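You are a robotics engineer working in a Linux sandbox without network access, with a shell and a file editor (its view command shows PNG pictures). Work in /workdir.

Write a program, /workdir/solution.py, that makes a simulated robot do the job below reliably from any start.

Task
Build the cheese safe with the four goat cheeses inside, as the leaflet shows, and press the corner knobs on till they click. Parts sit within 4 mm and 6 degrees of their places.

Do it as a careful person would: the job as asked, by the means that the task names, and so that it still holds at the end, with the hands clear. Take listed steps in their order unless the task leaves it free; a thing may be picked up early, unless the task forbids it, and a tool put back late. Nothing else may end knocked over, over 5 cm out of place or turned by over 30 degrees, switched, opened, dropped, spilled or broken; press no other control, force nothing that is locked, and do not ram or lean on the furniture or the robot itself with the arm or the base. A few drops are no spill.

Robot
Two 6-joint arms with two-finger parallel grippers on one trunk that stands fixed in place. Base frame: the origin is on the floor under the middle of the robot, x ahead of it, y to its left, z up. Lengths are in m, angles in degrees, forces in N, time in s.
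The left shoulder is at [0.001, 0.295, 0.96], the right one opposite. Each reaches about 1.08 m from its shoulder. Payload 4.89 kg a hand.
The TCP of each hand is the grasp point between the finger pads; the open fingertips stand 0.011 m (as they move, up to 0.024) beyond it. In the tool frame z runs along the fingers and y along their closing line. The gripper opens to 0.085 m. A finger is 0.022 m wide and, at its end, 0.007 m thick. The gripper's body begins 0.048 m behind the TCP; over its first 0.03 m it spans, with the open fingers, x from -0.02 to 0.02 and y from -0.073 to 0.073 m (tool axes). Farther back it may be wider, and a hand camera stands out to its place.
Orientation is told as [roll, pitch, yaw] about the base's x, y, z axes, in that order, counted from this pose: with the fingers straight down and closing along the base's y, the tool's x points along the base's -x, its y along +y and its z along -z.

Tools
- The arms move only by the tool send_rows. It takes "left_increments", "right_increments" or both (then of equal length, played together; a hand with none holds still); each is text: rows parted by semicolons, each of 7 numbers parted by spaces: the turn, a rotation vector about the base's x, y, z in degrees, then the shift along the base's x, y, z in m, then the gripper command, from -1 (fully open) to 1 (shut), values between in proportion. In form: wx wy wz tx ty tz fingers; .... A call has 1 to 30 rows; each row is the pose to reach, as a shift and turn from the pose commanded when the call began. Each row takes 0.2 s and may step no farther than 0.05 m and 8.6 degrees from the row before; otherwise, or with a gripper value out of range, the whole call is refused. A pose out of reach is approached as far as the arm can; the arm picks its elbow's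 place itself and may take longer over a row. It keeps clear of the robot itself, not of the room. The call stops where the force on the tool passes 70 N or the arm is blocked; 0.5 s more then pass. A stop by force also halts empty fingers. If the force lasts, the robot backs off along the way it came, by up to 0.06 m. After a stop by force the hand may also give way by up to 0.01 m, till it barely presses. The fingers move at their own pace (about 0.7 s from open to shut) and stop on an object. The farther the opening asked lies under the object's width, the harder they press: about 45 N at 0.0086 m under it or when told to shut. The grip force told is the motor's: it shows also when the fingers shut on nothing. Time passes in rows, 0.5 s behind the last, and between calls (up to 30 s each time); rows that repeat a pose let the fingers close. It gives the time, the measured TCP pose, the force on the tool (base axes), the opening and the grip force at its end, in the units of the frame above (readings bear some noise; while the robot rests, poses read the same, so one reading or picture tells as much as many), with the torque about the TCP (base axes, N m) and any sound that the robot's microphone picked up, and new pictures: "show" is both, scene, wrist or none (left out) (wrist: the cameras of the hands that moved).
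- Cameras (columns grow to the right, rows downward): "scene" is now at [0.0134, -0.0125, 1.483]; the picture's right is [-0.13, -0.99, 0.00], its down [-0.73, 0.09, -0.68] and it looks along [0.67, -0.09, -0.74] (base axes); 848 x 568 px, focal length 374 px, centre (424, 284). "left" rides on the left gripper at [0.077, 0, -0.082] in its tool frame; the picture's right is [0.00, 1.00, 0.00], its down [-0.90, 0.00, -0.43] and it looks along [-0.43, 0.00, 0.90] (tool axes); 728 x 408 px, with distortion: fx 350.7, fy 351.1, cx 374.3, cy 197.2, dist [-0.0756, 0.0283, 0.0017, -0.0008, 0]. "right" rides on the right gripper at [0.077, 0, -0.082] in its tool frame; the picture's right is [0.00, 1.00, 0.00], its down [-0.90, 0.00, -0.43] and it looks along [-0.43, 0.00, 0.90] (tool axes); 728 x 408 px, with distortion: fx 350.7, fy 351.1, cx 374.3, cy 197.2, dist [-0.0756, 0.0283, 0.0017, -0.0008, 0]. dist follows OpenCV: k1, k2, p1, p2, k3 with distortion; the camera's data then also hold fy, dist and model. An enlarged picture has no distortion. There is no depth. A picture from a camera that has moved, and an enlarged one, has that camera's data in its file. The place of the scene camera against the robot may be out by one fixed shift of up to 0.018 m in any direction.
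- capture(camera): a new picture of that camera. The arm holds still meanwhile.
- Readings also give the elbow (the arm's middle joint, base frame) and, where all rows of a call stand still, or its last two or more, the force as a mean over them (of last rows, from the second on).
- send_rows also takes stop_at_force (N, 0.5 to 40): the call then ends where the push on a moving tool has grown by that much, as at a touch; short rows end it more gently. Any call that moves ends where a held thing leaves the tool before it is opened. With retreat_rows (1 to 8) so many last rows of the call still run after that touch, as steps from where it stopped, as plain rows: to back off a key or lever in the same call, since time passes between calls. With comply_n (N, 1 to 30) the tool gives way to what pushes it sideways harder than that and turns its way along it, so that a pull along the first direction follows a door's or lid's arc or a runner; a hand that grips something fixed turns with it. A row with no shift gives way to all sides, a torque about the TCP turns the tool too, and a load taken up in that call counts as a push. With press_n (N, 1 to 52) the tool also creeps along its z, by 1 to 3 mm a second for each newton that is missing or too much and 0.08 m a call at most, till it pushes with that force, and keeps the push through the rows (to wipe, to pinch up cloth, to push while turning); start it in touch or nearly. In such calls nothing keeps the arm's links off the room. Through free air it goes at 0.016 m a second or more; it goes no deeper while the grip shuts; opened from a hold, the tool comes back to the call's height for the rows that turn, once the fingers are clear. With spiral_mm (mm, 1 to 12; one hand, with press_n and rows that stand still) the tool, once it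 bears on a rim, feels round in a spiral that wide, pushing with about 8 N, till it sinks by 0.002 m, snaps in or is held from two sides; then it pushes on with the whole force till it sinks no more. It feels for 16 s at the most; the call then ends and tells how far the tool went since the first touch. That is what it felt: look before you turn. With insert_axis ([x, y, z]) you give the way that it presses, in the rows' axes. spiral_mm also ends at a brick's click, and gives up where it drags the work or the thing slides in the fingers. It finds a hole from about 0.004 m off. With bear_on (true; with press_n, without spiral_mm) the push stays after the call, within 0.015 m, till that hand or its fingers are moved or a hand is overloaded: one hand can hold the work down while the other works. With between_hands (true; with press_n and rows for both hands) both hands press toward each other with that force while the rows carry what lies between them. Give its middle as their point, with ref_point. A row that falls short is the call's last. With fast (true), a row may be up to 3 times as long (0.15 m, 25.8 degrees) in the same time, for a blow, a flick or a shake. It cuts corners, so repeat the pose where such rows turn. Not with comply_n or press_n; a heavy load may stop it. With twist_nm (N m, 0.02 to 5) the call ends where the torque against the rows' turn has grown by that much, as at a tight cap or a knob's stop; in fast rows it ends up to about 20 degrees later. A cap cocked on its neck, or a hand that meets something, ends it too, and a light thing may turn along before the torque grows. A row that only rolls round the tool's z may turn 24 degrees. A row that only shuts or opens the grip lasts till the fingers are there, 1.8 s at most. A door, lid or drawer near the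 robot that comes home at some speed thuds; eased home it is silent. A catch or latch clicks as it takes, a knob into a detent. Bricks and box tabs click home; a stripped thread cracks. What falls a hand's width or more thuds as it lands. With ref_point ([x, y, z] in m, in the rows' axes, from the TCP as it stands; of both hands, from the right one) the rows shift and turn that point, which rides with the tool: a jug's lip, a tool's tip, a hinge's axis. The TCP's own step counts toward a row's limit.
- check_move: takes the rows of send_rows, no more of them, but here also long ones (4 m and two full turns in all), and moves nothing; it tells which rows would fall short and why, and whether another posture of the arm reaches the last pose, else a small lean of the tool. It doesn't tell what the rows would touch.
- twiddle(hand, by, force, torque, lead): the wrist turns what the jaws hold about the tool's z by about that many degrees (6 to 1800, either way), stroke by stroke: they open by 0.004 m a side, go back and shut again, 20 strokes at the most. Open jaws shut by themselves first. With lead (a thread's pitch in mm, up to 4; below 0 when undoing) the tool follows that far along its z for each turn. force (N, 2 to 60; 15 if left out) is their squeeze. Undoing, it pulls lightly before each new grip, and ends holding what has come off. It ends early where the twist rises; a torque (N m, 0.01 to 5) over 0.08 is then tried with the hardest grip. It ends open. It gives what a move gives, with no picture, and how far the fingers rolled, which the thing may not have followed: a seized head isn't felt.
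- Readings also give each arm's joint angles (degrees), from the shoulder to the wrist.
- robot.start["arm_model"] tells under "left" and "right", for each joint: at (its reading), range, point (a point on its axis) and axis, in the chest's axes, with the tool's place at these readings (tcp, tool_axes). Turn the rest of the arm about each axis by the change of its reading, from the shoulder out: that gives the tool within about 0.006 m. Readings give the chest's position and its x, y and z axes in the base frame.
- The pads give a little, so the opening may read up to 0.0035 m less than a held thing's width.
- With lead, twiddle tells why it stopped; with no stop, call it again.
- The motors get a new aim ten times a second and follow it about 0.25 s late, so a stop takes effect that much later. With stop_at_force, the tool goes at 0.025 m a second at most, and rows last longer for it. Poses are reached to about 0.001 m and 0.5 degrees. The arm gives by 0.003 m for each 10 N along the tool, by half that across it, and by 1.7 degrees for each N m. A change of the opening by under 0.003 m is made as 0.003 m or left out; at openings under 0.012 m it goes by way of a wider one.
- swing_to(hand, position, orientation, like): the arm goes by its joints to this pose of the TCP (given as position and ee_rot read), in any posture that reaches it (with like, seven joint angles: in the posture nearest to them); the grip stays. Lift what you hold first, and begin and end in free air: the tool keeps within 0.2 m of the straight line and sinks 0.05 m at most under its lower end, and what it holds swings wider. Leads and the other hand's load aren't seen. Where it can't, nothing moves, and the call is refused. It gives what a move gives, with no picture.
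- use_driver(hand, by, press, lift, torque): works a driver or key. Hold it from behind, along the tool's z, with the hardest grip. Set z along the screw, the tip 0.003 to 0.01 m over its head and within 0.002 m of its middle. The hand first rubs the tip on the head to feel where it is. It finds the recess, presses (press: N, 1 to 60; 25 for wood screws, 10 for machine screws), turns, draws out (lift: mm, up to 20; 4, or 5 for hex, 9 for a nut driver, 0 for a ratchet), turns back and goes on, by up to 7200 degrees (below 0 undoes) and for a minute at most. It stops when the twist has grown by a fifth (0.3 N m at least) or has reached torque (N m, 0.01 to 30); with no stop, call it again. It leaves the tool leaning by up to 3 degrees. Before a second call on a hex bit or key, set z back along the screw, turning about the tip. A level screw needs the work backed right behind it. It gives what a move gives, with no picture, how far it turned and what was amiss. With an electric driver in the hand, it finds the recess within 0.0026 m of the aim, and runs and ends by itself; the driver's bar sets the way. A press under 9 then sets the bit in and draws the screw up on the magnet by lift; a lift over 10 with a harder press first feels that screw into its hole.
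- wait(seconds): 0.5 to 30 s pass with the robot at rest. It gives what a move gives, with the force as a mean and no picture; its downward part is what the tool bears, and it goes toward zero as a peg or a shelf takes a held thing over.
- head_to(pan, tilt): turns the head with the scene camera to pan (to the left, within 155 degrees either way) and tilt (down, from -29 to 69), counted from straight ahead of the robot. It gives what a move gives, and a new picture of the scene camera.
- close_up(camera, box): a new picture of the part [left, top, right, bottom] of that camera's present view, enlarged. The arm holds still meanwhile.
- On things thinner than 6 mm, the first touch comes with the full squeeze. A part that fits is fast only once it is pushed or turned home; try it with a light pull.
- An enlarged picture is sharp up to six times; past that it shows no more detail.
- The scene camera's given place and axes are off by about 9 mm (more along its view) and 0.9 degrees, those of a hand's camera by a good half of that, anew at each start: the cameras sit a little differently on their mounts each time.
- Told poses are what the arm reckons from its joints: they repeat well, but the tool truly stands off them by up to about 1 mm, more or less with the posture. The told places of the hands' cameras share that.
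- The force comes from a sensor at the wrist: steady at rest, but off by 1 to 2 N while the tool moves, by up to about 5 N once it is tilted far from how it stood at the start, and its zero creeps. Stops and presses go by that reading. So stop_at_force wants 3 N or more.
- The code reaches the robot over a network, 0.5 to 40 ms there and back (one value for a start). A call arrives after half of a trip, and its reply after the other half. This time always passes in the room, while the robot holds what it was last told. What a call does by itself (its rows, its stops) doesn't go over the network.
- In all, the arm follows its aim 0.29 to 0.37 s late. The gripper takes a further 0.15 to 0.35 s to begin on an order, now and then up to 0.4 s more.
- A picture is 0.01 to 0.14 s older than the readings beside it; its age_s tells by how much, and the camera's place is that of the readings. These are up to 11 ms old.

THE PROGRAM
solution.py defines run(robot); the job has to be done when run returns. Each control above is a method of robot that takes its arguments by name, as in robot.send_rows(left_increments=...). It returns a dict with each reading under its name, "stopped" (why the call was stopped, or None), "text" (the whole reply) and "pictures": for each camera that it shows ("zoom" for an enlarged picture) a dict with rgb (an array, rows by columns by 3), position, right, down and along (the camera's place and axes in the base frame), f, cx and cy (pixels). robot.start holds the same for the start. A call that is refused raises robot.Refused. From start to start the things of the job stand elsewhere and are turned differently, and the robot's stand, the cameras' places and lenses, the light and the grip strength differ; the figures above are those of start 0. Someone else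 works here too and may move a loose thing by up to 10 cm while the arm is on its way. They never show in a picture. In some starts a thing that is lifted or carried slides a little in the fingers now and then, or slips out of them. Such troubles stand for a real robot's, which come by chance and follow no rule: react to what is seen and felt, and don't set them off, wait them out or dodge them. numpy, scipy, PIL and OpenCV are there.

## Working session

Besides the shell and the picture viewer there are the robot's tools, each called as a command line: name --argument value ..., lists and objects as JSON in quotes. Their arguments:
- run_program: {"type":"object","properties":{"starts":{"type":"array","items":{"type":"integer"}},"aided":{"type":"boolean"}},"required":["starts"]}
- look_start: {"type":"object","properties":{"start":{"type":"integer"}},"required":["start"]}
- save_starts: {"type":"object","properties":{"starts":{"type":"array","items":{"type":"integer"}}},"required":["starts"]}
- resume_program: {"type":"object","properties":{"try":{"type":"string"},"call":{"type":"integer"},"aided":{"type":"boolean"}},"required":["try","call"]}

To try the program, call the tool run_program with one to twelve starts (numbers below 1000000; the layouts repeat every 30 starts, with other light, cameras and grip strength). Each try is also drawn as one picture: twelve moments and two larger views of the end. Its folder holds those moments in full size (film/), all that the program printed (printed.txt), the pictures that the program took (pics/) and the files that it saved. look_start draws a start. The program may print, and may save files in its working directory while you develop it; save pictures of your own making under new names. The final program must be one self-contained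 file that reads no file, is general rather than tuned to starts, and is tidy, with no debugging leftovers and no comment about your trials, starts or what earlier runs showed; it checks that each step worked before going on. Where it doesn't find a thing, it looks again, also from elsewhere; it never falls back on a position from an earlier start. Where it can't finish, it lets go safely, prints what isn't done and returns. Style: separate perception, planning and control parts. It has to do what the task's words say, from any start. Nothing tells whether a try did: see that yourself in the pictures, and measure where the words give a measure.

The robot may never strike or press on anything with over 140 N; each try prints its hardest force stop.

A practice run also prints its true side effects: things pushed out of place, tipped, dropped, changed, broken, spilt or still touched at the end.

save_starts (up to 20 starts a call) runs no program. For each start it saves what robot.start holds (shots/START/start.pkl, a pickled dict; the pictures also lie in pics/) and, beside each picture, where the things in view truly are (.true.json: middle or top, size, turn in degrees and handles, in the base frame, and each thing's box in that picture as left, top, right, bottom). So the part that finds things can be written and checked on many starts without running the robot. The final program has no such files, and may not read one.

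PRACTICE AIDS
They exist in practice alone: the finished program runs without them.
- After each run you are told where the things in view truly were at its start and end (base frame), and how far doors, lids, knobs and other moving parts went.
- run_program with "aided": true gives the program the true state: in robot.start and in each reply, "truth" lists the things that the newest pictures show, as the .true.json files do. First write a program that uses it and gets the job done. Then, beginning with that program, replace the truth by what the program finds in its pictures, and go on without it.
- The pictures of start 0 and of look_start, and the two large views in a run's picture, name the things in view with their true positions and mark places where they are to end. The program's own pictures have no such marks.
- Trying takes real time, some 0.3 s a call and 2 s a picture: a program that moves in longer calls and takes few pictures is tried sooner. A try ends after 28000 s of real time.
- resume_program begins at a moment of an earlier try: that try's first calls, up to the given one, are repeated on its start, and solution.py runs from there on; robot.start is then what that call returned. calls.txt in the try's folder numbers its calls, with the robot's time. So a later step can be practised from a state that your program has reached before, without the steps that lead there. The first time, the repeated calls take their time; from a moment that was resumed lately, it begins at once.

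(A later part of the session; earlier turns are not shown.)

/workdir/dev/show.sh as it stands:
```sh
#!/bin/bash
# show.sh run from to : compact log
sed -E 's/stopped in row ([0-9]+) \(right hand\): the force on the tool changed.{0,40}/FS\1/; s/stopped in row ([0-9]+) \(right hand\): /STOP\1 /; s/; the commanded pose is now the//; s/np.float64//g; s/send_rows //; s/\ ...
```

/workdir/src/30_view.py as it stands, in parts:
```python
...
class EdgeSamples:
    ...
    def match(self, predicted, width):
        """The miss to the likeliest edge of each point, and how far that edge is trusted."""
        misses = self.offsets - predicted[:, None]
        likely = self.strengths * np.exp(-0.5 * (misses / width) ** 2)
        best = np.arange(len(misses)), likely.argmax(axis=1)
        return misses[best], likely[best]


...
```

```bash
cd /workdir; dev/show.sh 012_start332 0 1000 220 | awk '/built 14/{p=1} p' | head -120
```

```text
== call 161 t 345 cpu 52 built 14
  job knob 0 0 255 0 1.1089
   #162 349.2 n11  [0.6056, -0.2241, 0.8255] [-0.2, 0.2, -150.5] F [-0.3, -0.2, 0.0] w 0.0377 0.1  
 loose knob q 0.98/135 (-0.4 -0.5 0.0 mm; 0.0 0.0 0.0) err(-0.1 -0.6 1.8; yaw -0.4 tilt 0)
   #164 352.2 n2 f4 [0.6055, -0.2242, 0.7703] [-0.2, 0.2, -150.5] F [-0.1, -0.1, -0.2] w 0.0377 0.1  
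   #165 353.6 n1  [0.6055, -0.2243, 0.7703] [-0.2, 0.2, -150.5] F [0.0, -0.2, -0.4] w 0.0197 31.0  
   #166 357.0 n13  [0.714, -0.2875, 0.9497] [-0.1, 0.0, -149.9] F [-0.2, -0.5, -0.5] w 0.0197 30.7  
 held knob q 1.00/123 vs grip (-0.3 -1.3 0.7 mm; 0.1 -0.0 -0.0) err(-0.7 -1.0 -0.1; yaw -1.9 tilt 0)
 safe q 0.95/1064 err(0.5 -0.2 2.3; yaw -0.4 tilt 0) part vs seat (0.6 -1.4 21.9 mm; -0.0 0.1 0.5)
   #168 359.3 n2 f12 [0.7148, -0.286, 0.9269] [-0.1, -0.1, -150.4] F [0.0, -0.6, -0.5] w 0.0197 30.9 FS2
  gap knob (0, 0) -0.0009
   #169 361.1 n2 f30 [0.715, -0.2856, 0.9253] [0.1, 0.2, -150.4] F [-1.2, -0.2, 3.7] w 0.0197 31.0 FS2
 held knob q 1.00/60 vs grip (-2.0 -7.5 -5.1 mm; -0.0 0.0 0.0) err(-2.6 -8.5 -7.6; yaw -4.4 tilt 1)
   #171 363.1 n4  [0.7213, -0.2824, 0.9533] [0.1, 0.1, -150.4] F [0.0, -0.4, -1.0] w 0.0197 31.3  
 held knob q 0.62/117 vs grip (0.8 3.1 0.5 mm; 0.1 -0.0 -0.0) err(-1.7 -5.1 -7.1; yaw -4.4 tilt 1)
 safe q 0.96/1223 err(0.8 0.1 2.1; yaw -0.4 tilt 0) part vs seat (0.5 2.7 21.0 mm; 0.0 -0.2 0.0)
   #173 365.9 n2 f12 [0.7194, -0.2836, 0.9301] [0.1, 0.2, -150.5] F [-0.1, -0.5, -0.8] w 0.0197 31.1 FS2
  gap knob (0, 0) -0.0022
   #174 367.4 n2 f30 [0.7205, -0.2834, 0.9249] [0.0, 0.2, -150.5] F [-0.1, 0.0, 20.2] w 0.0197 30.4  
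 held knob q 0.80/60 vs grip (-0.9 -3.8 -0.0 mm; 0.0 0.0 0.0) err(-2.5 -10.1 -9.5; yaw -1.5 tilt 42)
   #176 369.4 n5  [0.7207, -0.2828, 0.9436] [-0.2, -0.1, -150.5] F [-0.2, -0.7, -0.9] w 0.0197 30.7  
   #177 370.2 n1  [0.7218, -0.281, 0.9538] [-0.2, -0.1, -150.5] F [-0.3, -0.8, -0.9] w 0.0197 30.6  
 held knob q 0.54/123 vs grip (-1.2 -4.4 -4.9 mm; -0.0 0.0 -0.0) err(-3.8 -14.1 -14.6; yaw -1.5 tilt 42)
 safe q 0.94/1254 err(0.2 0.1 2.3; yaw -0.4 tilt 0) part vs seat (-0.6 0.1 21.4 mm; -0.1 0.1 -0.1)
   #179 372.9 n2 f12 [0.7222, -0.2811, 0.9248] [0.2, 0.2, -150.0] F [0.1, 0.0, 5.2] w 0.0197 30.5  
  gap knob (0, 0) -0.0076
   #180 374.1 n2 f30 [0.7225, -0.281, 0.9247] [0.2, 0.3, -149.9] F [-1.9, -1.3, 24.5] w 0.0197 30.9  
 held knob q 0.71/63 vs grip (0.0 0.1 -0.0 mm; -0.0 0.0 0.0) err(-2.7 -9.7 -9.8; yaw -0.9 tilt 43)
   #182 376.2 n5  [0.7212, -0.2817, 0.9422] [-0.2, -0.1, -150.4] F [-0.1, -0.3, -0.8] w 0.0197 30.3  
   #183 377.0 n1  [0.7212, -0.2817, 0.9541] [-0.2, -0.1, -150.4] F [0.3, -0.5, -1.1] w 0.0197 30.9  
 held knob q 0.44/117 vs grip (0.0 0.1 -0.1 mm; -0.0 0.0 0.0) err(-3.2 -9.7 -9.4; yaw -1.4 tilt 44)
 safe q 0.93/1243 err(0.6 0.0 2.2; yaw -0.5 tilt 0) part vs seat (-0.7 -0.7 21.8 mm; -0.1 0.1 0.1)
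   #185 379.7 n2 f12 [0.722, -0.2818, 0.9251] [0.0, 0.1, -150.9] F [1.2, -0.4, 5.7] w 0.0197 30.7  
  gap knob (0, 0) -0.0072
   #186 380.9 n2 f30 [0.7223, -0.2819, 0.9249] [0.1, 0.2, -150.9] F [-2.6, -1.4, 26.2] w 0.0197 30.6  
 held knob q 0.71/63 vs grip (0.1 0.1 -0.0 mm; -0.0 0.0 0.0) err(-2.8 -9.7 -9.6; yaw -0.9 tilt 43)
   #188 383.0 n5  [0.7213, -0.2816, 0.9408] [-0.1, 0.0, -150.4] F [0.0, -1.0, -0.8] w 0.0197 30.9  
   #189 383.8 n1  [0.7216, -0.2806, 0.955] [-0.1, 0.0, -150.4] F [0.1, -0.5, -1.1] w 0.0197 30.9  
   #190 387.3 n13  [0.6136, -0.2193, 0.7862] [0.1, 0.1, -150.5] F [-0.3, -0.7, -0.3] w 0.0197 30.4  
   #191 389.0 n2 f12 [0.6136, -0.2193, 0.7665] [0.0, 0.1, -150.4] F [-1.5, -1.3, 6.6] w 0.0197 31.0  
  gap knob (0, 0) -0.0078
   #192 391.6 n4  [0.6135, -0.2194, 0.8196] [0.1, 0.1, -150.5] F [-0.3, -0.6, -1.1] w 0.038 0.0  
  mishap the knob doesn't go in
   #193 397.4 n24  [0.7811, -0.2977, 1.0427] [0.1, 0.0, 14.8] F [-0.1, -0.7, -0.4] w 0.0853 0.1  
== call 194 t 397 cpu 58 built 14
  job knob 0 0 60 0 0.0203
   #195 400.9 n9  [0.6049, -0.224, 0.8253] [0.0, -0.2, 14.7] F [-0.2, -0.8, -0.3] w 0.038 0.1  
  found knob 0 0.7273 132.0 1
 loose knob q 0.73/132 (4.0 16.5 0.0 mm; 0.0 0.0 0.0) err(-0.2 0.3 2.8; yaw 13.6 tilt 85)
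  job knob 0 0 60 0 0.0191
   #197 403.1 n2  [0.6493, -0.1821, 0.8249] [0.0, -0.1, 14.7] F [-0.2, -1.2, -0.7] w 0.038 0.2  
 loose knob q 0.98/135 (0.3 0.6 -0.0 mm; 0.0 0.0 0.0) err(-3.8 44.8 2.6; yaw 13.6 tilt 85)
   #199 406.0 n2 f4 [0.6489, -0.1823, 0.7708] [0.1, -0.2, 14.7] F [0.0, -0.6, -0.1] w 0.038 0.1  
   #200 407.2 n1  [0.6489, -0.1823, 0.7707] [0.1, -0.2, 14.2] F [0.1, -0.7, -0.1] w 0.0197 30.9  
   #201 411.0 n14  [0.714, -0.2874, 0.9502] [-0.2, -0.2, 14.7] F [-0.3, -0.6, -0.9] w 0.0197 30.8  
 held knob q 1.00/117 vs grip (0.2 0.1 -0.1 mm; 0.0 -0.0 0.0) err(117.9 16.9 181.6; yaw 13.7 tilt 85)
 safe q 0.87/2365 err(1.2 1.0 1.5; yaw -0.5 tilt 0) part vs seat (1.0 -0.8 22.0 mm; -0.0 -0.2 0.2)
   #203 413.2 n2 f12 [0.7139, -0.2859, 0.9283] [-0.2, -0.2, 14.7] F [0.6, -0.4, -1.8] w 0.0197 30.5 FS2snap']
  gap knob (0, 0) 0.0001
   #204 415.0 n4  [0.714, -0.2862, 0.9847] [-0.2, -0.2, 14.7] F [-0.1, -1.0, -0.9] w 0.0383 0.2  
 placed knob 0 q 1.00/81 (-0.2 -0.3 0.1 mm; 0.0 -0.0 0.0) err(116.7 18.0 160.1; yaw 13.6 tilt 85)
== call 205 t 415 cpu 61 built 15
  job knob 1 0 60 0 0.0102
   #206 418.4 n8  [0.6204, -0.2148, 0.8263] [0.1, 0.3, 14.7] F [-0.4, -0.7, -0.2] w 0.0383 0.0  
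  found knob 0 0.7556 135.0 1
 loose knob q 0.76/135 (0.4 0.5 0.0 mm; 0.0 0.0 0.0) err(0.3 0.8 2.8; yaw 13.6 tilt 85)
   #208 421.4 n2 f4 [0.6205, -0.2158, 0.771] [0.1, 0.3, 14.7] F [-0.1, -0.8, 0.1] w 0.0383 0.2  
   #209 422.8 n1  [0.6205, -0.2157, 0.7712] [0.1, 0.3, 14.2] F [-0.1, -0.6, 0.7] w 0.02 30.1  
   #210 427.1 n16  [0.8195, -0.3939, 0.9513] [0.1, 0.2, 14.2] F [-0.1, -0.4, -0.7] w 0.02 31.1  
 held knob q 0.78/120 vs grip (-1.3 -2.4 -4.8 mm; 0.0 -0.0 -0.0) err(1.8 4.0 -1.8; yaw 26.2 tilt 84)
 safe q 0.85/2456 err(0.9 0.9 1.9; yaw -0.3 tilt 0) part vs seat (-0.9 -2.9 17.8 mm; 0.2 -0.0 -0.5)
   #212 429.2 n4  [0.8221, -0.3927, 0.9567] [0.1, 0.2, 14.7] F [-0.1, -0.6, -1.0] w 0.02 30.3  
 held knob q 0.78/120 vs grip (0.1 0.1 -0.1 mm; 0.0 -0.0 0.0) err(1.5 3.9 -2.6; yaw 26.7 tilt 84)
 safe q 0.87/2438 err(0.9 1.4 1.8; yaw -0.3 tilt 0) part vs seat (0.2 -0.7 23.1 mm; 0.3 -0.0 -0.0)
   #214 431.9 n2 f12 [0.8232, -0.3922, 0.9383] [0.1, 0.2, 14.7] F [-0.2, -0.8, -0.8] w 0.0197 30.6 FS2
  gap knob (0, 0) 0.0047
   #215 433.7 n2 f30 [0.8231, -0.3914, 0.9251] [0.0, 0.0, 14.7] F [-3.1, -0.4, 18.5] w 0.0191 31.2  
 held knob q 0.82/51 vs grip (6.8 11.7 0.3 mm; -0.0 0.0 -0.0) err(8.8 15.1 -15.9; yaw 28.7 tilt 82)
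   #217 435.8 n5  [0.809, -0.396, 0.9452] [0.0, 0.9, 14.7] F [0.2, -0.7, -0.9] w 0.0191 30.9  
   #218 436.6 n1  [0.8091, -0.3953, 0.9552] [-0.2, 0.5, 14.7] F [-0.1, -0.8, -1.4] w 0.0191 31.0  
 held knob q 0.54/105 vs grip (-0.0 -0.0 -0.0 mm; 0.0 -0.0 -0.0) err(8.7 15.1 -15.8; yaw 28.7 tilt 83)
 safe q 0.80/2508 err(1.0 1.2 1.8; yaw -0.3 tilt 0) part vs seat (-0.4 0.0 21.9 mm; -0.1 -0.2 0.0)
   #220 439.3 n2 f12 [0.8092, -0.395, 0.9249] [-0.1, 0.4, 14.7] F [-0.1, -0.3, 4.0] w 0.0191 30.9  
  gap knob (0, 0) -0.0083
   #221 440.5 n2 f30 [0.8097, -0.3951, 0.9247] [-0.1, -0.1, 14.8] F [-2.8, 0.8, 20.9] w 0.0191 31.1  
 held knob q 0.89/54 vs grip (-0.1 -0.1 -0.0 mm; 0.0 -0.0 -0.0) err(8.9 15.6 -16.4; yaw 28.8 tilt 82)
   #223 442.1 n5  [0.8091, -0.396, 0.9446] [0.2, 0.9, 14.8] F [0.1, -0.6, -1.1] w 0.0191 30.6  
   #224 443.0 n1  [0.809, -0.3962, 0.955] [0.0, 0.4, 14.3] F [0.0, -0.6, -0.9] w 0.0191 30.7  
 held knob q 0.49/105 vs grip (0.1 -0.0 0.0 mm; 0.0 -0.0 -0.0) err(8.5 15.1 -16.0; yaw 28.3 tilt 83)
 safe q 0.84/2491 err(1.0 1.3 1.8; yaw -0.4 tilt 0) part vs seat (0.1 -1.0 21.6 mm; 0.1 -0.1 -0.3)
   #226 445.7 n2 f12 [0.8098, -0.3952, 0.9251] [0.0, 0.4, 14.3] F [-0.4, -0.8, 2.9] w 0.0191 30.9  
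  gap knob (0, 0) -0.0083
   #227 446.9 n2 f30 [0.81, -0.3948, 0.9249] [-0.1, 0.0, 14.3] F [-2.9, -1.0, 18.7] w 0.0191 31.4  
 held knob q 0.89/54 vs grip (-0.0 -0.0 0.0 mm; 0.0 -0.0 0.0) err(8.1 15.3 -16.1; yaw 28.3 tilt 82)
   #229 448.5 n5  [0.8089, -0.3959, 0.9451] [-0.1, 1.0, 14.8] F [0.0, -0.6, -0.9] w 0.0191 30.8  
   #230 449.4 n1  [0.8088, -0.396, 0.9555] [0.2, 0.3, 14.8] F [0.0, -0.7, -1.4] w 0.0191 31.0  
 held knob q 0.56/108 vs grip (0.3 0.6 0.1 mm; 2.6 -1.5 -0.0) err(7.8 14.4 -16.3; yaw 28.8 tilt 82)
 safe q 0.82/2547 err(0.8 1.2 1.9; yaw -0.3 tilt 0) part vs seat (-0.0 -0.8 22.0 mm; 0.3 0.1 0.1)
   #232 452.0 n2 f12 [0.8089, -0.396, 0.925] [0.1, 0.2, 14.8] F [-0.2, -0.5, 2.5] w 0.0191 30.7  
  gap knob (0, 0) -0.0085
   #233 453.2 n2 f30 [0.8093, -0.3959, 0.9248] [0.0, 0.0, 14.8] F [-3.8, -0.9, 20.8] w 0.0191 30.3  
 held knob q 0.89/54 vs grip (0.1 0.1 0.1 mm; 0.0 -0.0 -0.0) err(8.5 15.5 -16.1; yaw 28.8 tilt 82)
   #235 454.9 n5  [0.8094, -0.3957, 0.9449] [0.0, 1.0, 14.4] F [-0.4, -0.7, -0.3] w 0.0191 30.9  
   #236 455.7 n1  [0.8083, -0.3952, 0.9551] [0.3, 0.3, 14.9] F [-0.3, -0.9, -1.0] w 0.0191 30.8  
   #237 460.7 n17  [0.6099, -0.2181, 0.7872] [0.2, 0.1, 14.9] F [-0.6, -1.0, -0.2] w 0.0191 30.4  
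   #238 462.3 n2 f12 [0.6102, -0.2177, 0.7668] [-0.2, 0.2, 14.4] F [-0.6, -1.0, 3.4] w 0.0191 30.9  
  gap knob (0, 0) -0.0089
   #239 464.2 n4  [0.6102, -0.2178, 0.8197] [-0.2, 0.2, 14.4] F [-0.1, -0.8, -1.1] w 0.0383 0.0  
  mishap the knob doesn't go in
   #240 466.9 n10  [0.7817, -0.2976, 1.0433] [-0.2, 0.2, 14.4] F [-0.3, -0.5, -0.4] w 0.0853 0.2  
 placed knob 0 q 0.94/108 (-0.6 -0.3 -0.0 mm; 0.0 -0.0 -0.0) err(123.6 32.8 160.8; yaw 25.7 tilt 90)
== call 241 t 467 cpu 67 built 15
  job knob 3 0 60 0 0.0383
   #242 470.9 n11  [0.6207, -0.2154, 0.8256] [-0.2, -0.1, 14.4] F [-0.2, -0.7, -0.4] w 0.0383 0.1  
  found knob 0 0.7391 138.0 1
 loose knob q 0.74/138 (-6.9 -15.4 0.0 mm; 0.0 0.0 0.0) err(0.3 1.1 2.9; yaw 25.6 tilt 90)
  job knob 3 0 60 0 0.0383
   #244 472.7 n1  [0.6052, -0.2218, 0.8255] [-0.2, -0.2, 14.4] F [0.5, -0.8, -0.5] w 0.0383 0.0  
  found knob 0 0.7778 135.0 1
 loose knob q 0.78/135 (-0.0 -0.5 -0.0 mm; 0.0 0.0 0.0) err(0.3 0.5 2.8; yaw 25.6 tilt 90)
```

```bash
cd /workdir; cat dev/base.py | head -20; cat dev/lib.py | head -60; for r in 012_start326 012_start330; do echo ==== $r; dev/show.sh $r 0 1000 220 | awk '/built 14/{p=1} p' | head -70; done
```

```text
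import numpy as np, cv2, json, pickle, time
from scipy.spatial.transform import Rotation as Rot
from PIL import Image
np.set_printoptions(precision=4,suppress=True,linewidth=200)
R0=np.diag([-1.,1.,-1.])
def rpy2R(e): return Rot.from_euler('xyz',e,degrees=True).as_matrix()@R0
def R2rpy(R): return Rot.from_matrix(R@R0).as_euler('xyz',degrees=True)
def gcmd(w): return float(np.clip(1-2*w/0.085,-1,1))
class Rig:
    def __init__(s,robot):
        s.r=robot; s.last=robot.start; s.g={'left':-1,'right':-1}; s.n=0; s.verbose=True; s.cmd={}
        for h in s.g:
            w=s.last[h+'_gripper_width']; s.g[h]=-1 if w>0.08 else 1
            s.cmd[h]=(s.pos(h),s.R(h))
    def pos(s,h): return np.array(s.last[h+'_position'],float)
    def R(s,h): return rpy2R(s.last[h+'_ee_rot'])
    def move(s,h,p,e=None,g=None,step=0.04,rstep=8,hold=1,**kw):
        p0,Ra=s.cmd[h]; Rb=Ra if e is None else (rpy2R(e) if np.ndim(e)==1 else e)
        if p is None: p=p0
        if g is not None: s.g[h]=g
import glob as _g
exec(''.join(open(f).read() for f in sorted(_g.glob('/workdir/src/*.py'))+['/workdir/dev/tools.py']))
import json
NAMES={'rack':'drying rack','cheese':'goat cheese','post':'grooved post','gauze panel':'gauze panel','front panel':'front panel','roof':'safe roof','knob':'corner knob','floor':'cheese safe floor'}
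def tpose(t): return shift([*t['centre'][:2],0.742])@turn(t['yaw']*Z)
LAYOUT={RACK:[(-.3,.105,0)],CHEESE:[(u,-.105,0) for u in(.15,.23,.31,.39)],POST:[(u,v,0) for u in(.145,.2) for v in(-.035,.025)],PANEL:[(u,-.061,90) for u in(-.418,-.362,-.306)],FRONT:[(-.25,-.061,90)],ROOF:[(.34,.05,0)],KNOB:[(u,v,0) for u in(-.14,-.195) for v in(-.107,-.047)]}
def true_world(F):
    w=World(Area(F,(-.55,.55),(-.146,.184)))
    for k,L in LAYOUT.items():
        for u,v,a in L:
            p=F@shift([u,v,0])@turn(a*Z); w.loose.append(Part(k,p))
            if k.stand: w.stands.append(Part(k,p))
    return w
==== 012_start326
== call 169 t 368 cpu 55 built 14
  job knob 0 0 255 0 0.4952
   #170 371.9 n10  [0.5842, -0.1884, 0.823] [0.1, -0.1, -151.2] F [-1.1, -0.1, 0.1] w 0.0379 0.0  
 loose knob q 0.98/147 (0.6 -0.0 -0.0 mm; 0.0 0.0 -0.0) err(0.8 -1.1 -0.3; yaw 0.0 tilt 0)
   #172 374.8 n2 f4 [0.5851, -0.1892, 0.7687] [0.1, 0.0, -151.3] F [-0.4, 0.2, 0.1] w 0.0379 0.0  
   #173 376.3 n1  [0.5851, -0.1892, 0.7686] [0.1, 0.0, -151.3] F [-0.3, 0.4, 0.2] w 0.0196 27.0  
   #174 379.7 n13  [0.6934, -0.2526, 0.9478] [0.0, -0.1, -150.9] F [-0.6, 0.2, 0.5] w 0.0196 26.8  
 held knob q 1.00/135 vs grip (0.0 -0.4 0.2 mm; 0.0 -0.0 0.0) err(-0.1 -1.7 -0.9; yaw 0.1 tilt 0)
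 safe q 0.96/649 err(1.0 -1.5 0.4; yaw -0.0 tilt 0) part vs seat (0.3 -0.6 21.0 mm; 0.1 0.0 0.1)
   #176 382.1 n2 f12 [0.6943, -0.252, 0.9242] [0.0, 0.1, -150.8] F [-0.8, -0.3, -0.1] w 0.0196 27.3 FS2
  gap knob (0, 0) -0.0026
   #177 383.8 n2 f30 [0.6942, -0.2512, 0.9235] [0.2, -0.2, -150.7] F [-1.0, -0.3, 3.5] w 0.0196 26.1 FS2
 held knob q 1.00/69 vs grip (-1.0 -4.2 0.1 mm; 0.0 0.0 -0.0) err(-0.8 -5.0 -5.0; yaw -1.7 tilt 1)
   #179 386.2 n3  [0.692, -0.2529, 0.957] [0.2, -0.1, -150.8] F [-0.8, -0.2, -0.2] w 0.0384 0.1  
   #180 387.7 n1  [0.692, -0.2528, 0.957] [0.2, -0.1, -150.7] F [-0.6, 0.1, -0.4] w 0.0 21.5  
   #181 389.9 n2 f38 [0.6938, -0.2521, 0.946] [-0.1, 0.0, -151.2] F [-1.6, 0.1, 4.6] w 0.0 16.8 FS2snap']
  pressed from above 0.0006 1
   #182 392.4 n4  [0.6926, -0.2523, 1.0003] [-0.1, 0.0, -151.2] F [-0.2, -0.1, -0.5] w 0.0379 0.0  
 placed knob 0 q 1.00/132 (0.5 0.4 0.0 mm; 0.0 -0.0 0.0) err(-0.2 -1.3 -0.7; yaw -2.0 tilt 0)
== call 183 t 392 cpu 58 built 15
  job knob 3 0 255 0 0.0189
   #184 395.5 n7  [0.6282, -0.1469, 0.8233] [-0.1, -0.1, -151.2] F [-0.6, -0.1, 0.4] w 0.0379 0.2  
 loose knob q 0.98/147 (0.1 -0.4 -0.0 mm; 0.0 0.0 -0.0) err(-120.2 25.7 -159.1; yaw -2.0 tilt 0)
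   #186 398.4 n2 f4 [0.628, -0.1479, 0.7679] [-0.1, 0.0, -151.2] F [-0.5, 0.0, 0.5] w 0.0379 0.1  
   #187 400.1 n1  [0.628, -0.1479, 0.7679] [-0.1, 0.0, -150.7] F [-0.6, 0.3, 0.4] w 0.0196 27.0  
   #188 404.1 n15  [0.7997, -0.1496, 0.9472] [-0.1, 0.0, -151.2] F [-0.5, 0.0, 0.0] w 0.0196 26.5  
 held knob q 0.98/135 vs grip (-0.0 -0.5 -0.0 mm; -0.1 0.0 0.0) err(-0.1 147.5 20.2; yaw -2.2 tilt 0)
 safe q 0.85/2373 err(0.7 -2.0 0.2; yaw 0.0 tilt 0) part vs seat (0.8 -0.8 21.5 mm; -0.1 0.2 -0.2)
   #190 406.6 n2 f12 [0.7998, -0.1483, 0.9237] [0.0, 0.2, -151.2] F [-0.5, 0.2, 0.0] w 0.0196 26.8 FS2
  gap knob (0, 0) -0.002
   #191 408.1 n2 f30 [0.8003, -0.1478, 0.9232] [0.2, 0.2, -150.8] F [-4.0, -0.9, 29.5] w 0.0196 26.7  
 held knob q 0.96/75 vs grip (-0.5 -2.1 0.9 mm; 0.0 -0.0 -0.0) err(0.4 146.4 -3.2; yaw -1.8 tilt 0)
   #193 410.9 n3  [0.7986, -0.1496, 0.9411] [0.2, 0.2, -150.8] F [-1.0, 0.2, -0.4] w 0.0384 0.1  
   #194 411.7 n1  [0.7998, -0.1489, 0.9579] [0.2, 0.2, -150.8] F [-0.4, -0.3, 0.0] w 0.0384 0.0  
   #195 413.2 n1  [0.7997, -0.1489, 0.9581] [0.2, 0.2, -150.8] F [-0.3, -0.1, 0.1] w 0.0 21.7  
   #196 415.6 n2 f38 [0.8009, -0.1484, 0.9461] [0.2, 0.9, -150.8] F [-0.9, -0.5, 3.7] w 0.0 17.0 FS2snap']
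  pressed from above 0.0007 1
   #197 417.7 n4  [0.7994, -0.1489, 0.9997] [0.3, 0.2, -150.8] F [-0.5, 0.2, 0.1] w 0.0379 0.0  
 placed knob 0 q 1.00/111 (0.3 -1.1 -0.1 mm; -0.0 0.0 -0.0) err(0.6 -1.8 -1.3; yaw -2.0 tilt 0)
 placed knob 3 q 0.95/132 (0.1 0.4 0.0 mm; -0.0 0.0 -0.0) err(0.6 148.2 -1.3; yaw -2.0 tilt 0)
== call 198 t 418 cpu 60 built 16
  job knob 1 0 315 5 7.9937
   #199 423.6 n12  [0.6227, -0.2222, 0.8226] [-0.3, -5.0, -91.0] F [-1.4, 0.7, -0.1] w 0.0379 0.0  
  found knob 0 0.78 150.0 1
 loose knob q 0.78/150 (0.9 0.2 -0.0 mm; 0.0 0.0 -0.0) err(-64.7 -33.9 -159.1; yaw -2.0 tilt 0)
   #201 426.6 n2 f4 [0.624, -0.2273, 0.7685] [-0.1, -5.1, -91.0] F [-0.5, 0.4, 0.6] w 0.0379 0.1  
   #202 428.1 n1  [0.6239, -0.2273, 0.7685] [-0.1, -5.1, -91.0] F [-0.3, 0.5, 0.6] w 0.0199 26.3  
   #203 435.1 n20  [0.7964, -0.3585, 0.9478] [0.0, -5.5, -91.0] F [-0.7, 0.2, 0.1] w 0.0199 26.8  
 held knob q 0.98/129 vs grip (0.6 -0.5 -0.0 mm; -0.0 -0.0 -0.0) err(150.5 -1.5 19.4; yaw -1.0 tilt 0)
 safe q 0.95/749 err(1.8 -2.3 -0.6; yaw 0.1 tilt 0) part vs seat (-1.0 0.1 22.3 mm; -0.3 -0.4 -0.1)
   #205 437.5 n2 f12 [0.7975, -0.3598, 0.9244] [0.3, -5.1, -91.1] F [-0.9, 0.1, 1.3] w 0.0199 27.3 FS2
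  gap knob (0, 0) -0.0011
   #206 439.2 n2 f30 [0.7977, -0.3592, 0.9241] [0.3, -5.1, -91.1] F [-1.1, -0.2, 3.8] w 0.0199 27.3 FS2
 held knob q 0.92/72 vs grip (2.1 -2.0 1.3 mm; -4.2 -4.2 -0.0) err(152.4 -1.2 -14.3; yaw -0.9 tilt 0)
   #208 441.6 n3  [0.7967, -0.3593, 0.9561] [0.3, -5.1, -91.1] F [-0.4, 0.5, -0.5] w 0.0379 0.0  
   #209 443.1 n1  [0.7967, -0.3593, 0.9562] [0.3, -5.1, -91.1] F [-0.3, 0.4, -0.6] w 0.0 21.2  
   #210 445.4 n2 f38 [0.7979, -0.3598, 0.9462] [0.5, -5.0, -91.1] F [-0.7, 0.2, 3.6] w 0.0 17.4 FS2snap']
  pressed from above 0.0009 1
   #211 447.5 n4  [0.7966, -0.3554, 0.9999] [0.0, -5.4, -91.0] F [-0.8, 0.3, -0.6] w 0.0379 0.1  
 placed knob 0 q 0.00/0 (0.0 0.0 0.0 mm; 0.0 -0.0 -0.0) err(0.8 -1.8 -2.4; yaw -1.0 tilt 0)
 placed knob 1 q 1.00/87 (0.1 0.6 0.1 mm; -0.0 -0.0 -0.0) err(150.8 -1.8 -2.4; yaw -1.0 tilt 0)
 placed knob 3 q 0.00/0 (0.0 0.0 0.0 mm; 0.0 -0.0 -0.0) err(0.8 148.2 -2.4; yaw -1.0 tilt 0)
== call 212 t 448 cpu 66 built 17
  job knob 2 0 345 5 6.5053
   #213 453.2 n10  [0.663, -0.1812, 0.8238] [-0.4, -5.1, -60.8] F [-0.8, -0.2, 0.1] w 0.0379 0.1  
 loose knob q 0.92/147 (0.6 0.4 -0.0 mm; 0.0 0.0 -0.0) err(-64.4 26.5 -159.1; yaw -1.0 tilt 0)
   #215 456.1 n2 f4 [0.6661, -0.1859, 0.7686] [-0.3, -5.1, -60.8] F [-0.5, 0.2, 0.2] w 0.0379 0.0  
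   #216 457.5 n1  [0.6661, -0.1859, 0.7686] [-0.3, -5.1, -60.8] F [-0.5, 0.4, 0.1] w 0.0196 26.7  
   #217 464.1 n20  [0.904, -0.2566, 0.9473] [-0.3, -5.1, -60.8] F [-0.9, 0.2, 0.2] w 0.0196 26.9  
 held knob q 1.00/132 vs grip (0.8 -0.0 -0.2 mm; -0.0 -0.1 0.0) err(152.8 147.5 20.2; yaw -0.8 tilt 0)
==== 012_start330
== call 148 t 318 cpu 45 built 14
  job knob 1 0 255 0 1.1069
   #149 323.0 n12  [0.6571, -0.1624, 0.8248] [0.0, -0.2, -149.9] F [-0.3, -0.5, 0.4] w 0.0375 0.0  
 loose knob q 0.98/147 (0.7 -0.2 0.0 mm; 0.0 0.0 -0.0) err(-0.0 60.3 1.0; yaw 0.0 tilt 0)
   #151 326.0 n2 f4 [0.6568, -0.1633, 0.7696] [0.0, -0.2, -149.9] F [0.0, -0.4, 0.5] w 0.0375 0.2  
   #152 327.5 n1  [0.6568, -0.1633, 0.7696] [0.0, -0.2, -149.9] F [0.0, -0.5, 0.7] w 0.0195 28.8  
   #153 332.3 n17  [0.829, -0.3735, 0.9488] [0.0, -0.1, -149.9] F [0.2, -0.2, 0.2] w 0.0195 29.2  
 held knob q 1.00/123 vs grip (-0.3 -0.4 0.1 mm; -0.0 0.0 -0.0) err(270.3 32.8 180.1; yaw 0.1 tilt 0)
 safe q 0.95/2083 err(-0.4 -0.0 1.6; yaw 0.2 tilt 0) part vs seat (-0.6 -1.1 21.5 mm; 0.1 -0.2 -0.1)
   #155 334.6 n2 f12 [0.8302, -0.3733, 0.928] [0.0, -0.2, -149.9] F [-0.2, -0.4, -0.1] w 0.0195 28.9 FS2
  gap knob (0, 0) 0.0007
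   #156 336.3 n2 f30 [0.8303, -0.3731, 0.9243] [0.1, 0.1, -149.9] F [-3.0, -0.8, 29.0] w 0.0195 28.1  
 held knob q 1.00/60 vs grip (-1.3 -4.1 0.2 mm; 0.0 -0.0 0.0) err(270.1 30.4 154.9; yaw 0.1 tilt 0)
   #158 339.5 n3  [0.8291, -0.373, 0.9427] [-0.3, -0.3, -149.9] F [0.0, -0.4, -0.3] w 0.0384 0.1  
   #159 340.4 n1  [0.8289, -0.373, 0.958] [0.1, 0.1, -149.9] F [0.0, -0.4, -0.3] w 0.0384 0.2  
   #160 341.9 n1  [0.829, -0.373, 0.9581] [0.1, 0.1, -149.9] F [0.3, -0.2, -0.2] w 0.0 20.9  
   #161 344.3 n2 f38 [0.8306, -0.3726, 0.9472] [0.5, 0.5, -149.9] F [-0.8, -0.4, 3.4] w 0.0 19.4 FS2snap']
  pressed from above 0.0009 1
   #162 346.4 n4  [0.8283, -0.3725, 1.0007] [0.2, 0.2, -149.9] F [0.1, -0.3, -0.4] w 0.0381 0.0  
 placed knob 1 q 0.98/132 (0.3 -0.4 0.3 mm; 0.0 -0.0 -0.0) err(269.8 33.6 159.1; yaw 0.0 tilt 0)
== call 163 t 346 cpu 48 built 15
  job knob 3 0 255 0 0.0119
   #164 350.3 n11  [0.6131, -0.2048, 0.8238] [0.0, -0.2, -149.9] F [0.2, -0.5, 0.1] w 0.0381 0.0  
 loose knob q 0.98/147 (1.2 -0.1 0.0 mm; 0.0 0.0 -0.0) err(-0.1 0.1 0.6; yaw 0.0 tilt 0)
   #166 353.3 n2 f4 [0.6139, -0.2056, 0.7686] [-0.1, 0.0, -149.9] F [0.0, -0.3, 0.7] w 0.0381 0.1  
   #167 354.8 n1  [0.6139, -0.2056, 0.7686] [-0.1, 0.0, -149.9] F [-0.3, -0.3, 0.8] w 0.0195 29.1  
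   #168 358.9 n15  [0.8284, -0.161, 0.9475] [-0.1, 0.0, -149.9] F [-0.2, -0.1, 0.2] w 0.0195 28.9  
 held knob q 1.00/123 vs grip (-0.3 -0.3 0.1 mm; -0.0 -0.0 -0.0) err(-0.8 -0.7 -0.4; yaw 0.1 tilt 0)
 safe q 0.93/2334 err(-0.0 -0.7 0.9; yaw -0.0 tilt 0) part vs seat (-0.8 -0.6 21.3 mm; 0.2 0.0 0.1)
   #170 361.2 n2 f12 [0.8294, -0.1608, 0.9252] [-0.1, -0.1, -149.9] F [0.1, -0.4, -0.2] w 0.0195 29.1 FS2
  gap knob (0, 0) -0.001
   #171 362.8 n2 f30 [0.83, -0.1606, 0.9242] [0.1, 0.3, -149.9] F [-2.8, -1.2, 28.4] w 0.0195 28.9  
 held knob q 1.00/63 vs grip (-0.4 -0.9 0.8 mm; 5.8 -1.6 -0.0) err(-0.6 -3.0 -2.6; yaw -2.0 tilt 1)
   #173 366.2 n3  [0.8276, -0.1623, 0.9426] [-0.2, -0.1, -150.0] F [0.0, -0.3, -0.3] w 0.0384 0.0  
   #174 367.1 n1  [0.8283, -0.161, 0.9586] [0.1, 0.3, -149.9] F [-0.1, -0.6, -0.4] w 0.0384 0.1  
   #175 368.8 n1  [0.8284, -0.161, 0.9583] [0.1, 0.3, -149.9] F [0.1, -0.7, -0.3] w 0.0 23.3  
   #176 371.3 n2 f38 [0.8297, -0.1612, 0.947] [0.3, 1.0, -149.9] F [-0.8, -0.5, 3.7] w 0.0 19.4 FS2snap']
  pressed from above 0.0007 1
   #177 373.4 n4  [0.8279, -0.1612, 1.0008] [0.3, 0.3, -149.9] F [0.1, -0.3, -0.2] w 0.0381 0.0  
 placed knob 1 q 1.00/126 (0.8 -0.9 -0.0 mm; -0.0 0.0 -0.0) err(149.7 -150.6 -0.7; yaw 0.0 tilt 0)
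 placed knob 3 q 0.98/132 (-0.3 -0.2 0.4 mm; 0.0 -0.0 -0.0) err(-0.3 -0.6 -0.7; yaw 0.0 tilt 0)
== call 178 t 373 cpu 50 built 16
  job knob 0 0 315 5 8.1873
   #179 377.5 n12  [0.6952, -0.1948, 0.8243] [-0.1, -5.0, -90.0] F [-0.8, -0.1, 0.3] w 0.0381 0.1  
 loose knob q 0.94/150 (0.8 -0.1 0.0 mm; 0.0 0.0 -0.0) err(-65.0 -123.4 -158.0; yaw 0.0 tilt 0)
   #181 380.4 n2 f4 [0.6957, -0.2003, 0.7701] [0.1, -5.1, -90.0] F [-0.2, -0.6, 0.1] w 0.0381 0.1  
   #182 381.7 n1  [0.6957, -0.2003, 0.77] [0.1, -5.1, -90.0] F [-0.2, -0.6, 0.2] w 0.0201 28.9  
   #183 385.3 n13  [0.7219, -0.2662, 0.9486] [0.1, -5.1, -90.0] F [-0.6, -0.1, 0.2] w 0.0201 28.7  
 held knob q 0.95/132 vs grip (0.3 -0.5 -0.0 mm; -0.0 -0.0 0.0) err(0.4 -152.1 20.8; yaw 0.0 tilt 0)
 safe q 0.95/1925 err(0.1 -0.5 1.0; yaw -0.0 tilt 0) part vs seat (0.4 -1.8 21.1 mm; 0.1 -0.1 0.0)
   #185 387.6 n2 f12 [0.7235, -0.2645, 0.9283] [0.1, -5.1, -90.0] F [-0.6, -0.7, 0.0] w 0.0201 28.5 FS2
  gap knob (0, 0) 0.0008
   #186 389.4 n2 f30 [0.7237, -0.2641, 0.9251] [0.2, -5.1, -90.0] F [-1.0, -0.3, 3.9] w 0.0201 29.1 FS2
 held knob q 0.96/72 vs grip (2.9 -3.1 0.2 mm; 0.0 -0.0 -0.0) err(3.1 -152.4 -2.4; yaw 0.0 tilt 0)
   #188 391.7 n3  [0.7224, -0.2648, 0.9578] [0.2, -5.1, -90.0] F [-0.1, -0.7, -0.6] w 0.0381 0.0  
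   #189 393.2 n1  [0.7224, -0.2647, 0.9577] [0.1, -5.1, -90.0] F [-0.2, -0.8, -0.5] w 0.0 22.5  
   #190 395.5 n2 f38 [0.7234, -0.2654, 0.947] [0.5, -5.1, -90.1] F [-1.1, -0.8, 3.4] w 0.0 18.7 FS2snap']
  pressed from above 0.0008 1
   #191 397.6 n4  [0.7225, -0.2603, 1.0007] [0.0, -5.1, -90.0] F [-0.6, -0.7, -0.5] w 0.0381 0.0  
 placed knob 0 q 1.00/84 (0.1 0.1 0.2 mm; -0.0 -0.0 -0.0) err(-0.1 -150.6 -0.8; yaw 0.0 tilt 0)
 placed knob 1 q 0.00/0 (0.0 0.0 0.0 mm; 0.0 0.0 -0.0) err(149.9 -150.6 -0.8; yaw 0.0 tilt 0)
 placed knob 3 q 0.00/0 (0.0 0.0 0.0 mm; 0.0 0.0 -0.0) err(-0.1 -0.6 -0.8; yaw 0.0 tilt 0)
== call 192 t 398 cpu 53 built 17
  job knob 2 0 285 -10 11.5171
   #193 402.3 n10  [0.6447, -0.2538, 0.8282] [1.8, 10.0, -119.3] F [-8.4, 6.0, 7.8] w 0.0384 1.1  ['heard: pop, pop']
   #194 403.3 n1  [0.6476, -0.2567, 0.8219] [-1.9, 9.9, -120.5] F [0.9, -1.1, 0.2] w 0.0381 0.0  ['heard: snap, snap']
  mishap the arm fell short of its aim
   #195 410.1 n24  [0.79, -0.2783, 1.0414] [-0.1, 0.2, 14.7] F [-0.2, -0.2, -0.2] w 0.0853 0.0  
 placed knob 0 q 1.00/114 (-0.9 0.1 0.4 mm; -0.0 -0.0 0.0) err(0.6 -150.3 -0.7; yaw 0.1 tilt 0)
 placed knob 1 q 1.00/75 (0.1 -0.5 0.1 mm; 0.0 -0.0 -0.0) err(150.6 -150.3 -0.7; yaw 0.1 tilt 0)
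```

```bash
cd /workdir; for r in 324 325 329 333; do echo ==== $r; grep -n -B7 -A6 -E "STOP|stopped in row [0-9]+ \(right hand\): [^t]|left the|slipped" runs/012_start$r/log.txt | grep -v -E "facings" | head -24 | cut -c1-330; done
```

```text
==== 324
323-  job roof 0 0 245 -40 46.6944
324-   #141 318.7 send_rows n17  [1.0426, -0.494, 0.8239] [-0.2, 39.9, -160.8] F [1.2, -1.5, -0.5] M [0.21, 0.13, 0.27] w 0.0499 0.1  
325-   #142 capture
327- loose roof q 1.00/1524 (0.2 -0.7 0.3 mm; 0.0 0.0 -0.1) err(-0.2 -0.8 0.3; yaw 0.1 tilt 0)
328-   #143 322.7 send_rows n2 {'stop_at_force': 4} [1.0761, -0.4838, 0.7824] [-0.2, 40.0, -160.9] F [1.1, -0.8, -0.2] M [0.12, 0.14, 0.21] w 0.0499 0.0  
329-   #144 324.9 send_rows n1  [1.076, -0.4839, 0.7825] [-0.2, 40.1, -160.9] F [0.4, -0.9, 0.9] M [0.2, 0.29, 0.27] w 0.0279 32.2  
330:   #145 327.6 send_rows n19  [1.09, -0.5174, 0.8955] [-0.3, 40.0, -160.9] F [1.3, -1.4, -0.3] M [0.18, 0.13, 0.24] w 0.0 19.6 stopped in row 6 (right hand): the held thing left the tool; the commanded pose is now the 
331-   #146 capture
332-   #147 329.4 send_rows n1  [1.09, -0.5174, 0.8956] [-0.3, 40.0, -160.9] F [1.1, -1.1, -0.1] M [0.14, 0.14, 0.21] w 0.0505 0.1  
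333:  mishap the roof has slipped out of the fingers
334-   #148 334.7 send_rows n22  [0.7739, -0.281, 1.042] [-0.2, -0.2, 14.1] F [1.4, 1.1, 0.3] M [-0.13, 0.22, 0.0] w 0.0853 0.1  
335-   #149 capture
336- placed roof 0 q 0.43/1689 (-1.3 -1.4 -1.2 mm; 0.3 0.8 -0.2) err(-341.3 -48.9 147.0; yaw 0.2 tilt 0)
337-== call 149 t 335 cpu 48 built 13
338-   #150 336.5 send_rows n4  [0.7836, -0.2983, 1.0414] [0.0, -0.2, 44.0] F [0.5, 1.2, -0.2] M [-0.18, 0.09, 0.0] w 0.0853 0.1  
339-   #151 capture
==== 325
96-   #26 49.8 send_rows n14  [0.9175, -0.5036, 0.8193] [-0.1, 0.0, 90.2] F [-0.1, -0.4, -0.5] M [0.04, -0.01, 0.0] w 0.0624 0.0  
97-   #27 capture
99- loose cheese q 0.87/333 (-1.1 0.1 0.4 mm; 0.0 0.0 0.0) err(-0.5 0.4 -0.8; yaw 0.0 tilt 0)
100-   #28 52.6 send_rows n2 {'stop_at_force': 4} [0.9169, -0.503, 0.7664] [-0.1, 0.0, 90.1] F [0.0, 0.0, 0.3] M [0.0, -0.02, 0.01] w 0.0624 0.1  
101-   #29 53.8 send_rows n1  [0.9169, -0.503, 0.7664] [-0.1, 0.0, 90.1] F [-0.1, -0.1, 0.4] M [0.02, -0.04, 0.01] w 0.0496 6.3  
102-   #30 54.6 send_rows n1  [0.9169, -0.503, 0.7664] [-0.1, 0.0, 90.1] F [0.2, -0.1, 0.5] M [0.02, 0.01, 0.02] w 0.0496 6.5  
103:   #31 58.0 send_rows n18  [0.8615, -0.5071, 0.9316] [-0.1, 0.1, 90.0] F [0.6, -0.8, -0.8] M [0.1, 0.08, 0.01] w 0.0476 0.0 stopped in row 9 (right hand): the held thing left the tool; the commanded pose is now the 
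104-   #32 capture
105-   #33 59.4 send_rows n1  [0.8611, -0.5066, 0.9322] [-0.1, 0.1, 90.1] F [0.0, -0.4, 0.2] M [0.05, -0.01, 0.01] w 0.0624 0.0  
106:  mishap the cheese has slipped out of the fingers
107-   #34 62.1 send_rows n10  [0.7901, -0.2765, 1.0409] [0.2, 0.1, 14.9] F [0.4, -0.7, -0.5] M [0.1, 0.05, 0.0] w 0.0852 0.1  
108-   #35 capture
109- placed cheese 0 q 0.37/171 (-1.2 -4.0 -0.1 mm; 0.0 -0.0 0.0) err(-184.2 72.5 40.8; yaw 0.0 tilt 0)
110- placed cheese 1 q 0.27/165 (-1.7 2.4 0.1 mm; -0.0 -0.0 0.0) err(-118.2 72.5 40.8; yaw 0.0 tilt 0)
111- placed cheese 2 q 0.24/123 (-2.6 -1.3 -0.3 mm; 0.0 -0.0 0.0) err(-118.2 138.5 40.8; yaw 0.0 tilt 0)
112- placed cheese 3 q 0.38/159 (-0.2 3.0 0.2 mm; -0.0 0.0 0.0) err(-184.2 138.5 40.8; yaw 0.0 tilt 0)
==== 329
78-  job rack 0 0 45 0 0.003
79-   #17 30.4 send_rows n6  [0.6956, 0.0023, 0.8705] [-0.1, 0.2, -1.0] F [0.4, -0.2, 0.5] M [0.03, 0.06, 0.02] w 0.0404 0.1  
80-   #18 capture
82- loose rack q 0.91/4850 (0.7 0.9 -0.1 mm; 0.0 0.0 0.0) err(-0.5 0.1 0.3; yaw -0.1 tilt 0)
83-   #19 33.4 send_rows n2 {'stop_at_force': 4} [0.6966, 0.0022, 0.8161] [0.0, 0.0, -1.0] F [-0.7, -1.0, 0.0] M [0.13, -0.11, 0.02] w 0.0404 0.2  
84-   #20 34.8 send_rows n1  [0.6966, 0.0022, 0.8161] [0.0, 0.0, -1.0] F [-0.6, -0.7, -0.2] M [0.13, -0.07, 0.02] w 0.016 33.2  
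85:   #21 37.0 send_rows n16  [0.7566, -0.0646, 0.9301] [0.0, 0.1, -1.0] F [-0.2, -0.4, -0.5] M [0.03, -0.03, -0.01] w 0.0 24.9 stopped in row 8 (right hand): the held thing left the tool; the commanded pose is now the 
86-   #22 capture
87-   #23 38.5 send_rows n1  [0.7566, -0.0646, 0.9302] [0.0, 0.0, -1.0] F [-0.1, -0.2, -0.3] M [0.02, -0.01, 0.0] w 0.04 0.1  
88:  mishap the rack has slipped out of the fingers
89-   #24 40.4 send_rows n6  [0.7889, -0.2961, 1.0413] [0.3, 0.1, 14.0] F [-0.4, -0.4, 0.0] M [0.05, -0.06, 0.0] w 0.0852 0.0  
90-   #25 capture
91- placed rack 0 q 0.12/3078 (-1.0 -1.5 -2.0 mm; -0.2 0.1 0.1) err(242.8 -104.8 30.8; yaw 0.9 tilt 0)
92-== call 25 t 40 cpu 13 built 0
93-   #26 42.0 send_rows n4  [0.7986, -0.3141, 1.0418] [0.2, 0.0, 44.1] F [-0.4, -0.7, -0.1] M [0.07, -0.05, 0.0] w 0.0852 0.1  
94-   #27 capture
==== 333
180-  job post 0 0 0 5 5.1976
181-   #68 136.0 send_rows n2  [0.9205, -0.4184, 0.9581] [0.3, -5.0, -43.6] F [-0.4, -0.5, -0.5] M [0.06, -0.04, 0.01] w 0.036 0.1  
182-   #69 capture
184- loose post q 0.86/390 (0.5 -0.3 0.0 mm; 0.0 0.0 -1.0) err(-0.3 -0.3 0.6; yaw -0.8 tilt 0)
185-   #70 140.0 send_rows n3 {'stop_at_force': 4} [0.9257, -0.424, 0.8755] [0.2, -4.9, -44.7] F [0.2, -0.5, 0.7] M [0.07, 0.04, -0.01] w 0.036 0.1  
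186-   #71 141.5 send_rows n1  [0.9257, -0.424, 0.8755] [0.2, -4.9, -44.7] F [-0.1, -0.8, 0.7] M [0.08, 0.01, -0.01] w 0.0201 34.8  
187:   #72 144.9 send_rows n20  [0.8639, -0.4745, 0.9615] [0.1, -5.2, -45.1] F [0.1, -1.2, 0.1] M [0.17, 0.02, -0.01] w 0.0 27.7 stopped in row 11 (right hand): the held thing left the tool; the commanded pose is now th 
188-   #73 capture
189-   #74 146.3 send_rows n1  [0.8639, -0.4741, 0.9614] [0.1, -5.1, -45.1] F [-0.2, -1.0, 0.3] M [0.14, -0.04, -0.01] w 0.036 0.2  ['heard: thud, thud']
190:  mishap the post has slipped out of the fingers
191-   #75 149.5 send_rows n8  [0.7689, -0.2722, 1.0416] [-0.1, -0.1, 15.6] F [-0.7, -0.5, 0.3] M [0.08, -0.09, -0.02] w 0.0852 0.0  
192-   #76 capture
193- placed post 0 q 0.26/285 (3.3 -2.1 -0.1 mm; 0.1 0.2 0.1) err(-220.4 -40.8 11.2; yaw -0.3 tilt 0)
194- placed post 1 q 0.15/456 (2.1 0.7 -0.1 mm; -0.0 -0.0 -0.4) err(-40.8 70.4 11.2; yaw 89.7 tilt 0)
195- placed post 2 q 0.08/636 (0.5 -2.7 0.4 mm; 0.2 0.1 0.1) err(70.4 -49.1 11.3; yaw 179.7 tilt 0)
196- placed post 3 q 0.06/600 (-2.9 -0.7 0.5 mm; 0.0 -0.2 -0.1) err(-49.1 -220.4 11.3; yaw -90.3 tilt 0)
```

```bash
cd /workdir; for r in runs/012*; do echo == $r $(grep -m1 -E "w 0.01[0-9]+ [0-9]{2}" $r/log.txt | grep -o -E "w 0.01[0-9]+ [0-9.]+"); grep -E "^ held" $r/log.txt | python -c "
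import sys,re
out=[]
for i,l in enumerate(sys.stdin):
    m=re.match(r' held (.*) q (\S+) vs grip \((.*) mm; (.*?)\)',l); v=[float(x) for x in m[3].split()]; a=[float(x) for x in m[4].split()]
    if max(map(abs,v))>1.6 or max(map(abs,a))>1.2: out.append(f'{m[1]}:{v}{a}')
print('   '+'\n   '.join(out[:12]))
"; done
```

```text
== runs/012_start322 w 0.0161 31.2
   cheese:[-0.6, -0.5, -2.3][-0.5, 0.5, 0.0]
   post:[1.7, 0.1, -3.6][0.1, -0.2, -0.1]
   roof:[-0.8, -0.9, -2.8][0.3, -0.3, 1.6]
== runs/012_start323 w 0.0158 38.7
   post:[0.1, -1.0, -4.7][0.6, 0.0, 0.0]
== runs/012_start324 w 0.0161 31.5
   rack:[-0.6, -0.4, -1.6][-0.4, 0.5, -2.1]
   cheese:[-0.2, 0.1, -4.5][-0.0, 0.0, 0.0]
== runs/012_start325 w 0.016 40.7
   cheese:[-1.2, 0.8, 0.9][4.3, 4.2, -0.0]
   cheese:[-0.9, 1.2, 0.1][4.3, 4.3, 0.0]
   cheese:[-0.8, 0.7, -0.2][4.3, 4.3, -0.0]
   cheese:[-1.0, 0.4, 0.0][2.1, 2.1, 0.0]
   cheese:[-1.3, 1.5, 0.1][4.4, 4.3, -0.0]
   front panel:[-0.1, 0.5, -11.6][0.1, 0.2, 0.1]
   roof:[-1.8, -4.8, -6.4][0.5, -1.2, 1.4]
   roof:[-0.6, -0.9, -2.6][-0.3, 0.4, 0.9]
   knob:[0.3, -0.0, -0.1][2.9, -0.0, -0.0]
== runs/012_start326 w 0.0161 26.8
   knob:[-1.0, -4.2, 0.1][0.0, 0.0, -0.0]
   knob:[-0.5, -2.1, 0.9][0.0, -0.0, -0.0]
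   knob:[2.1, -2.0, 1.3][-4.2, -4.2, -0.0]
   knob:[1.0, -0.3, 1.0][1.6, 5.8, -0.0]
== runs/012_start327 w 0.0161 40.4
   rack:[0.1, 0.2, -0.1][0.2, -0.3, 2.4]
== runs/012_start328 w 0.016 30.9
   post:[2.6, 1.0, -1.5][0.4, -0.0, -0.3]
   post:[-5.8, -0.3, -0.1][-0.1, 2.7, -0.1]
== runs/012_start329 w 0.016 33.2
   post:[1.9, 0.6, -3.8][0.1, 0.4, -0.0]
== runs/012_start330 w 0.0161 28.7
   knob:[-1.3, -4.1, 0.2][0.0, -0.0, 0.0]
   knob:[-0.4, -0.9, 0.8][5.8, -1.6, -0.0]
   knob:[2.9, -3.1, 0.2][0.0, -0.0, -0.0]
   knob:[2.2, 3.7, 0.3][-0.0, 0.0, -0.0]
== runs/012_start331 w 0.016 32.9
   
== runs/012_start332 w 0.0159 31.0
   cheese:[-0.7, -1.0, 0.7][-2.1, 1.2, 0.0]
   knob:[-2.0, -7.5, -5.1][-0.0, 0.0, 0.0]
   knob:[0.8, 3.1, 0.5][0.1, -0.0, -0.0]
   knob:[-0.9, -3.8, -0.0][0.0, 0.0, 0.0]
   knob:[-1.2, -4.4, -4.9][-0.0, 0.0, -0.0]
   knob:[-1.3, -2.4, -4.8][0.0, -0.0, -0.0]
   knob:[6.8, 11.7, 0.3][-0.0, 0.0, -0.0]
   knob:[0.3, 0.6, 0.1][2.6, -1.5, -0.0]
   knob:[3.6, 6.3, -0.3][0.0, -0.0, 0.0]
   knob:[3.6, 6.0, -5.3][-0.0, 0.0, -0.0]
== runs/012_start333 w 0.016 35.3
   
```

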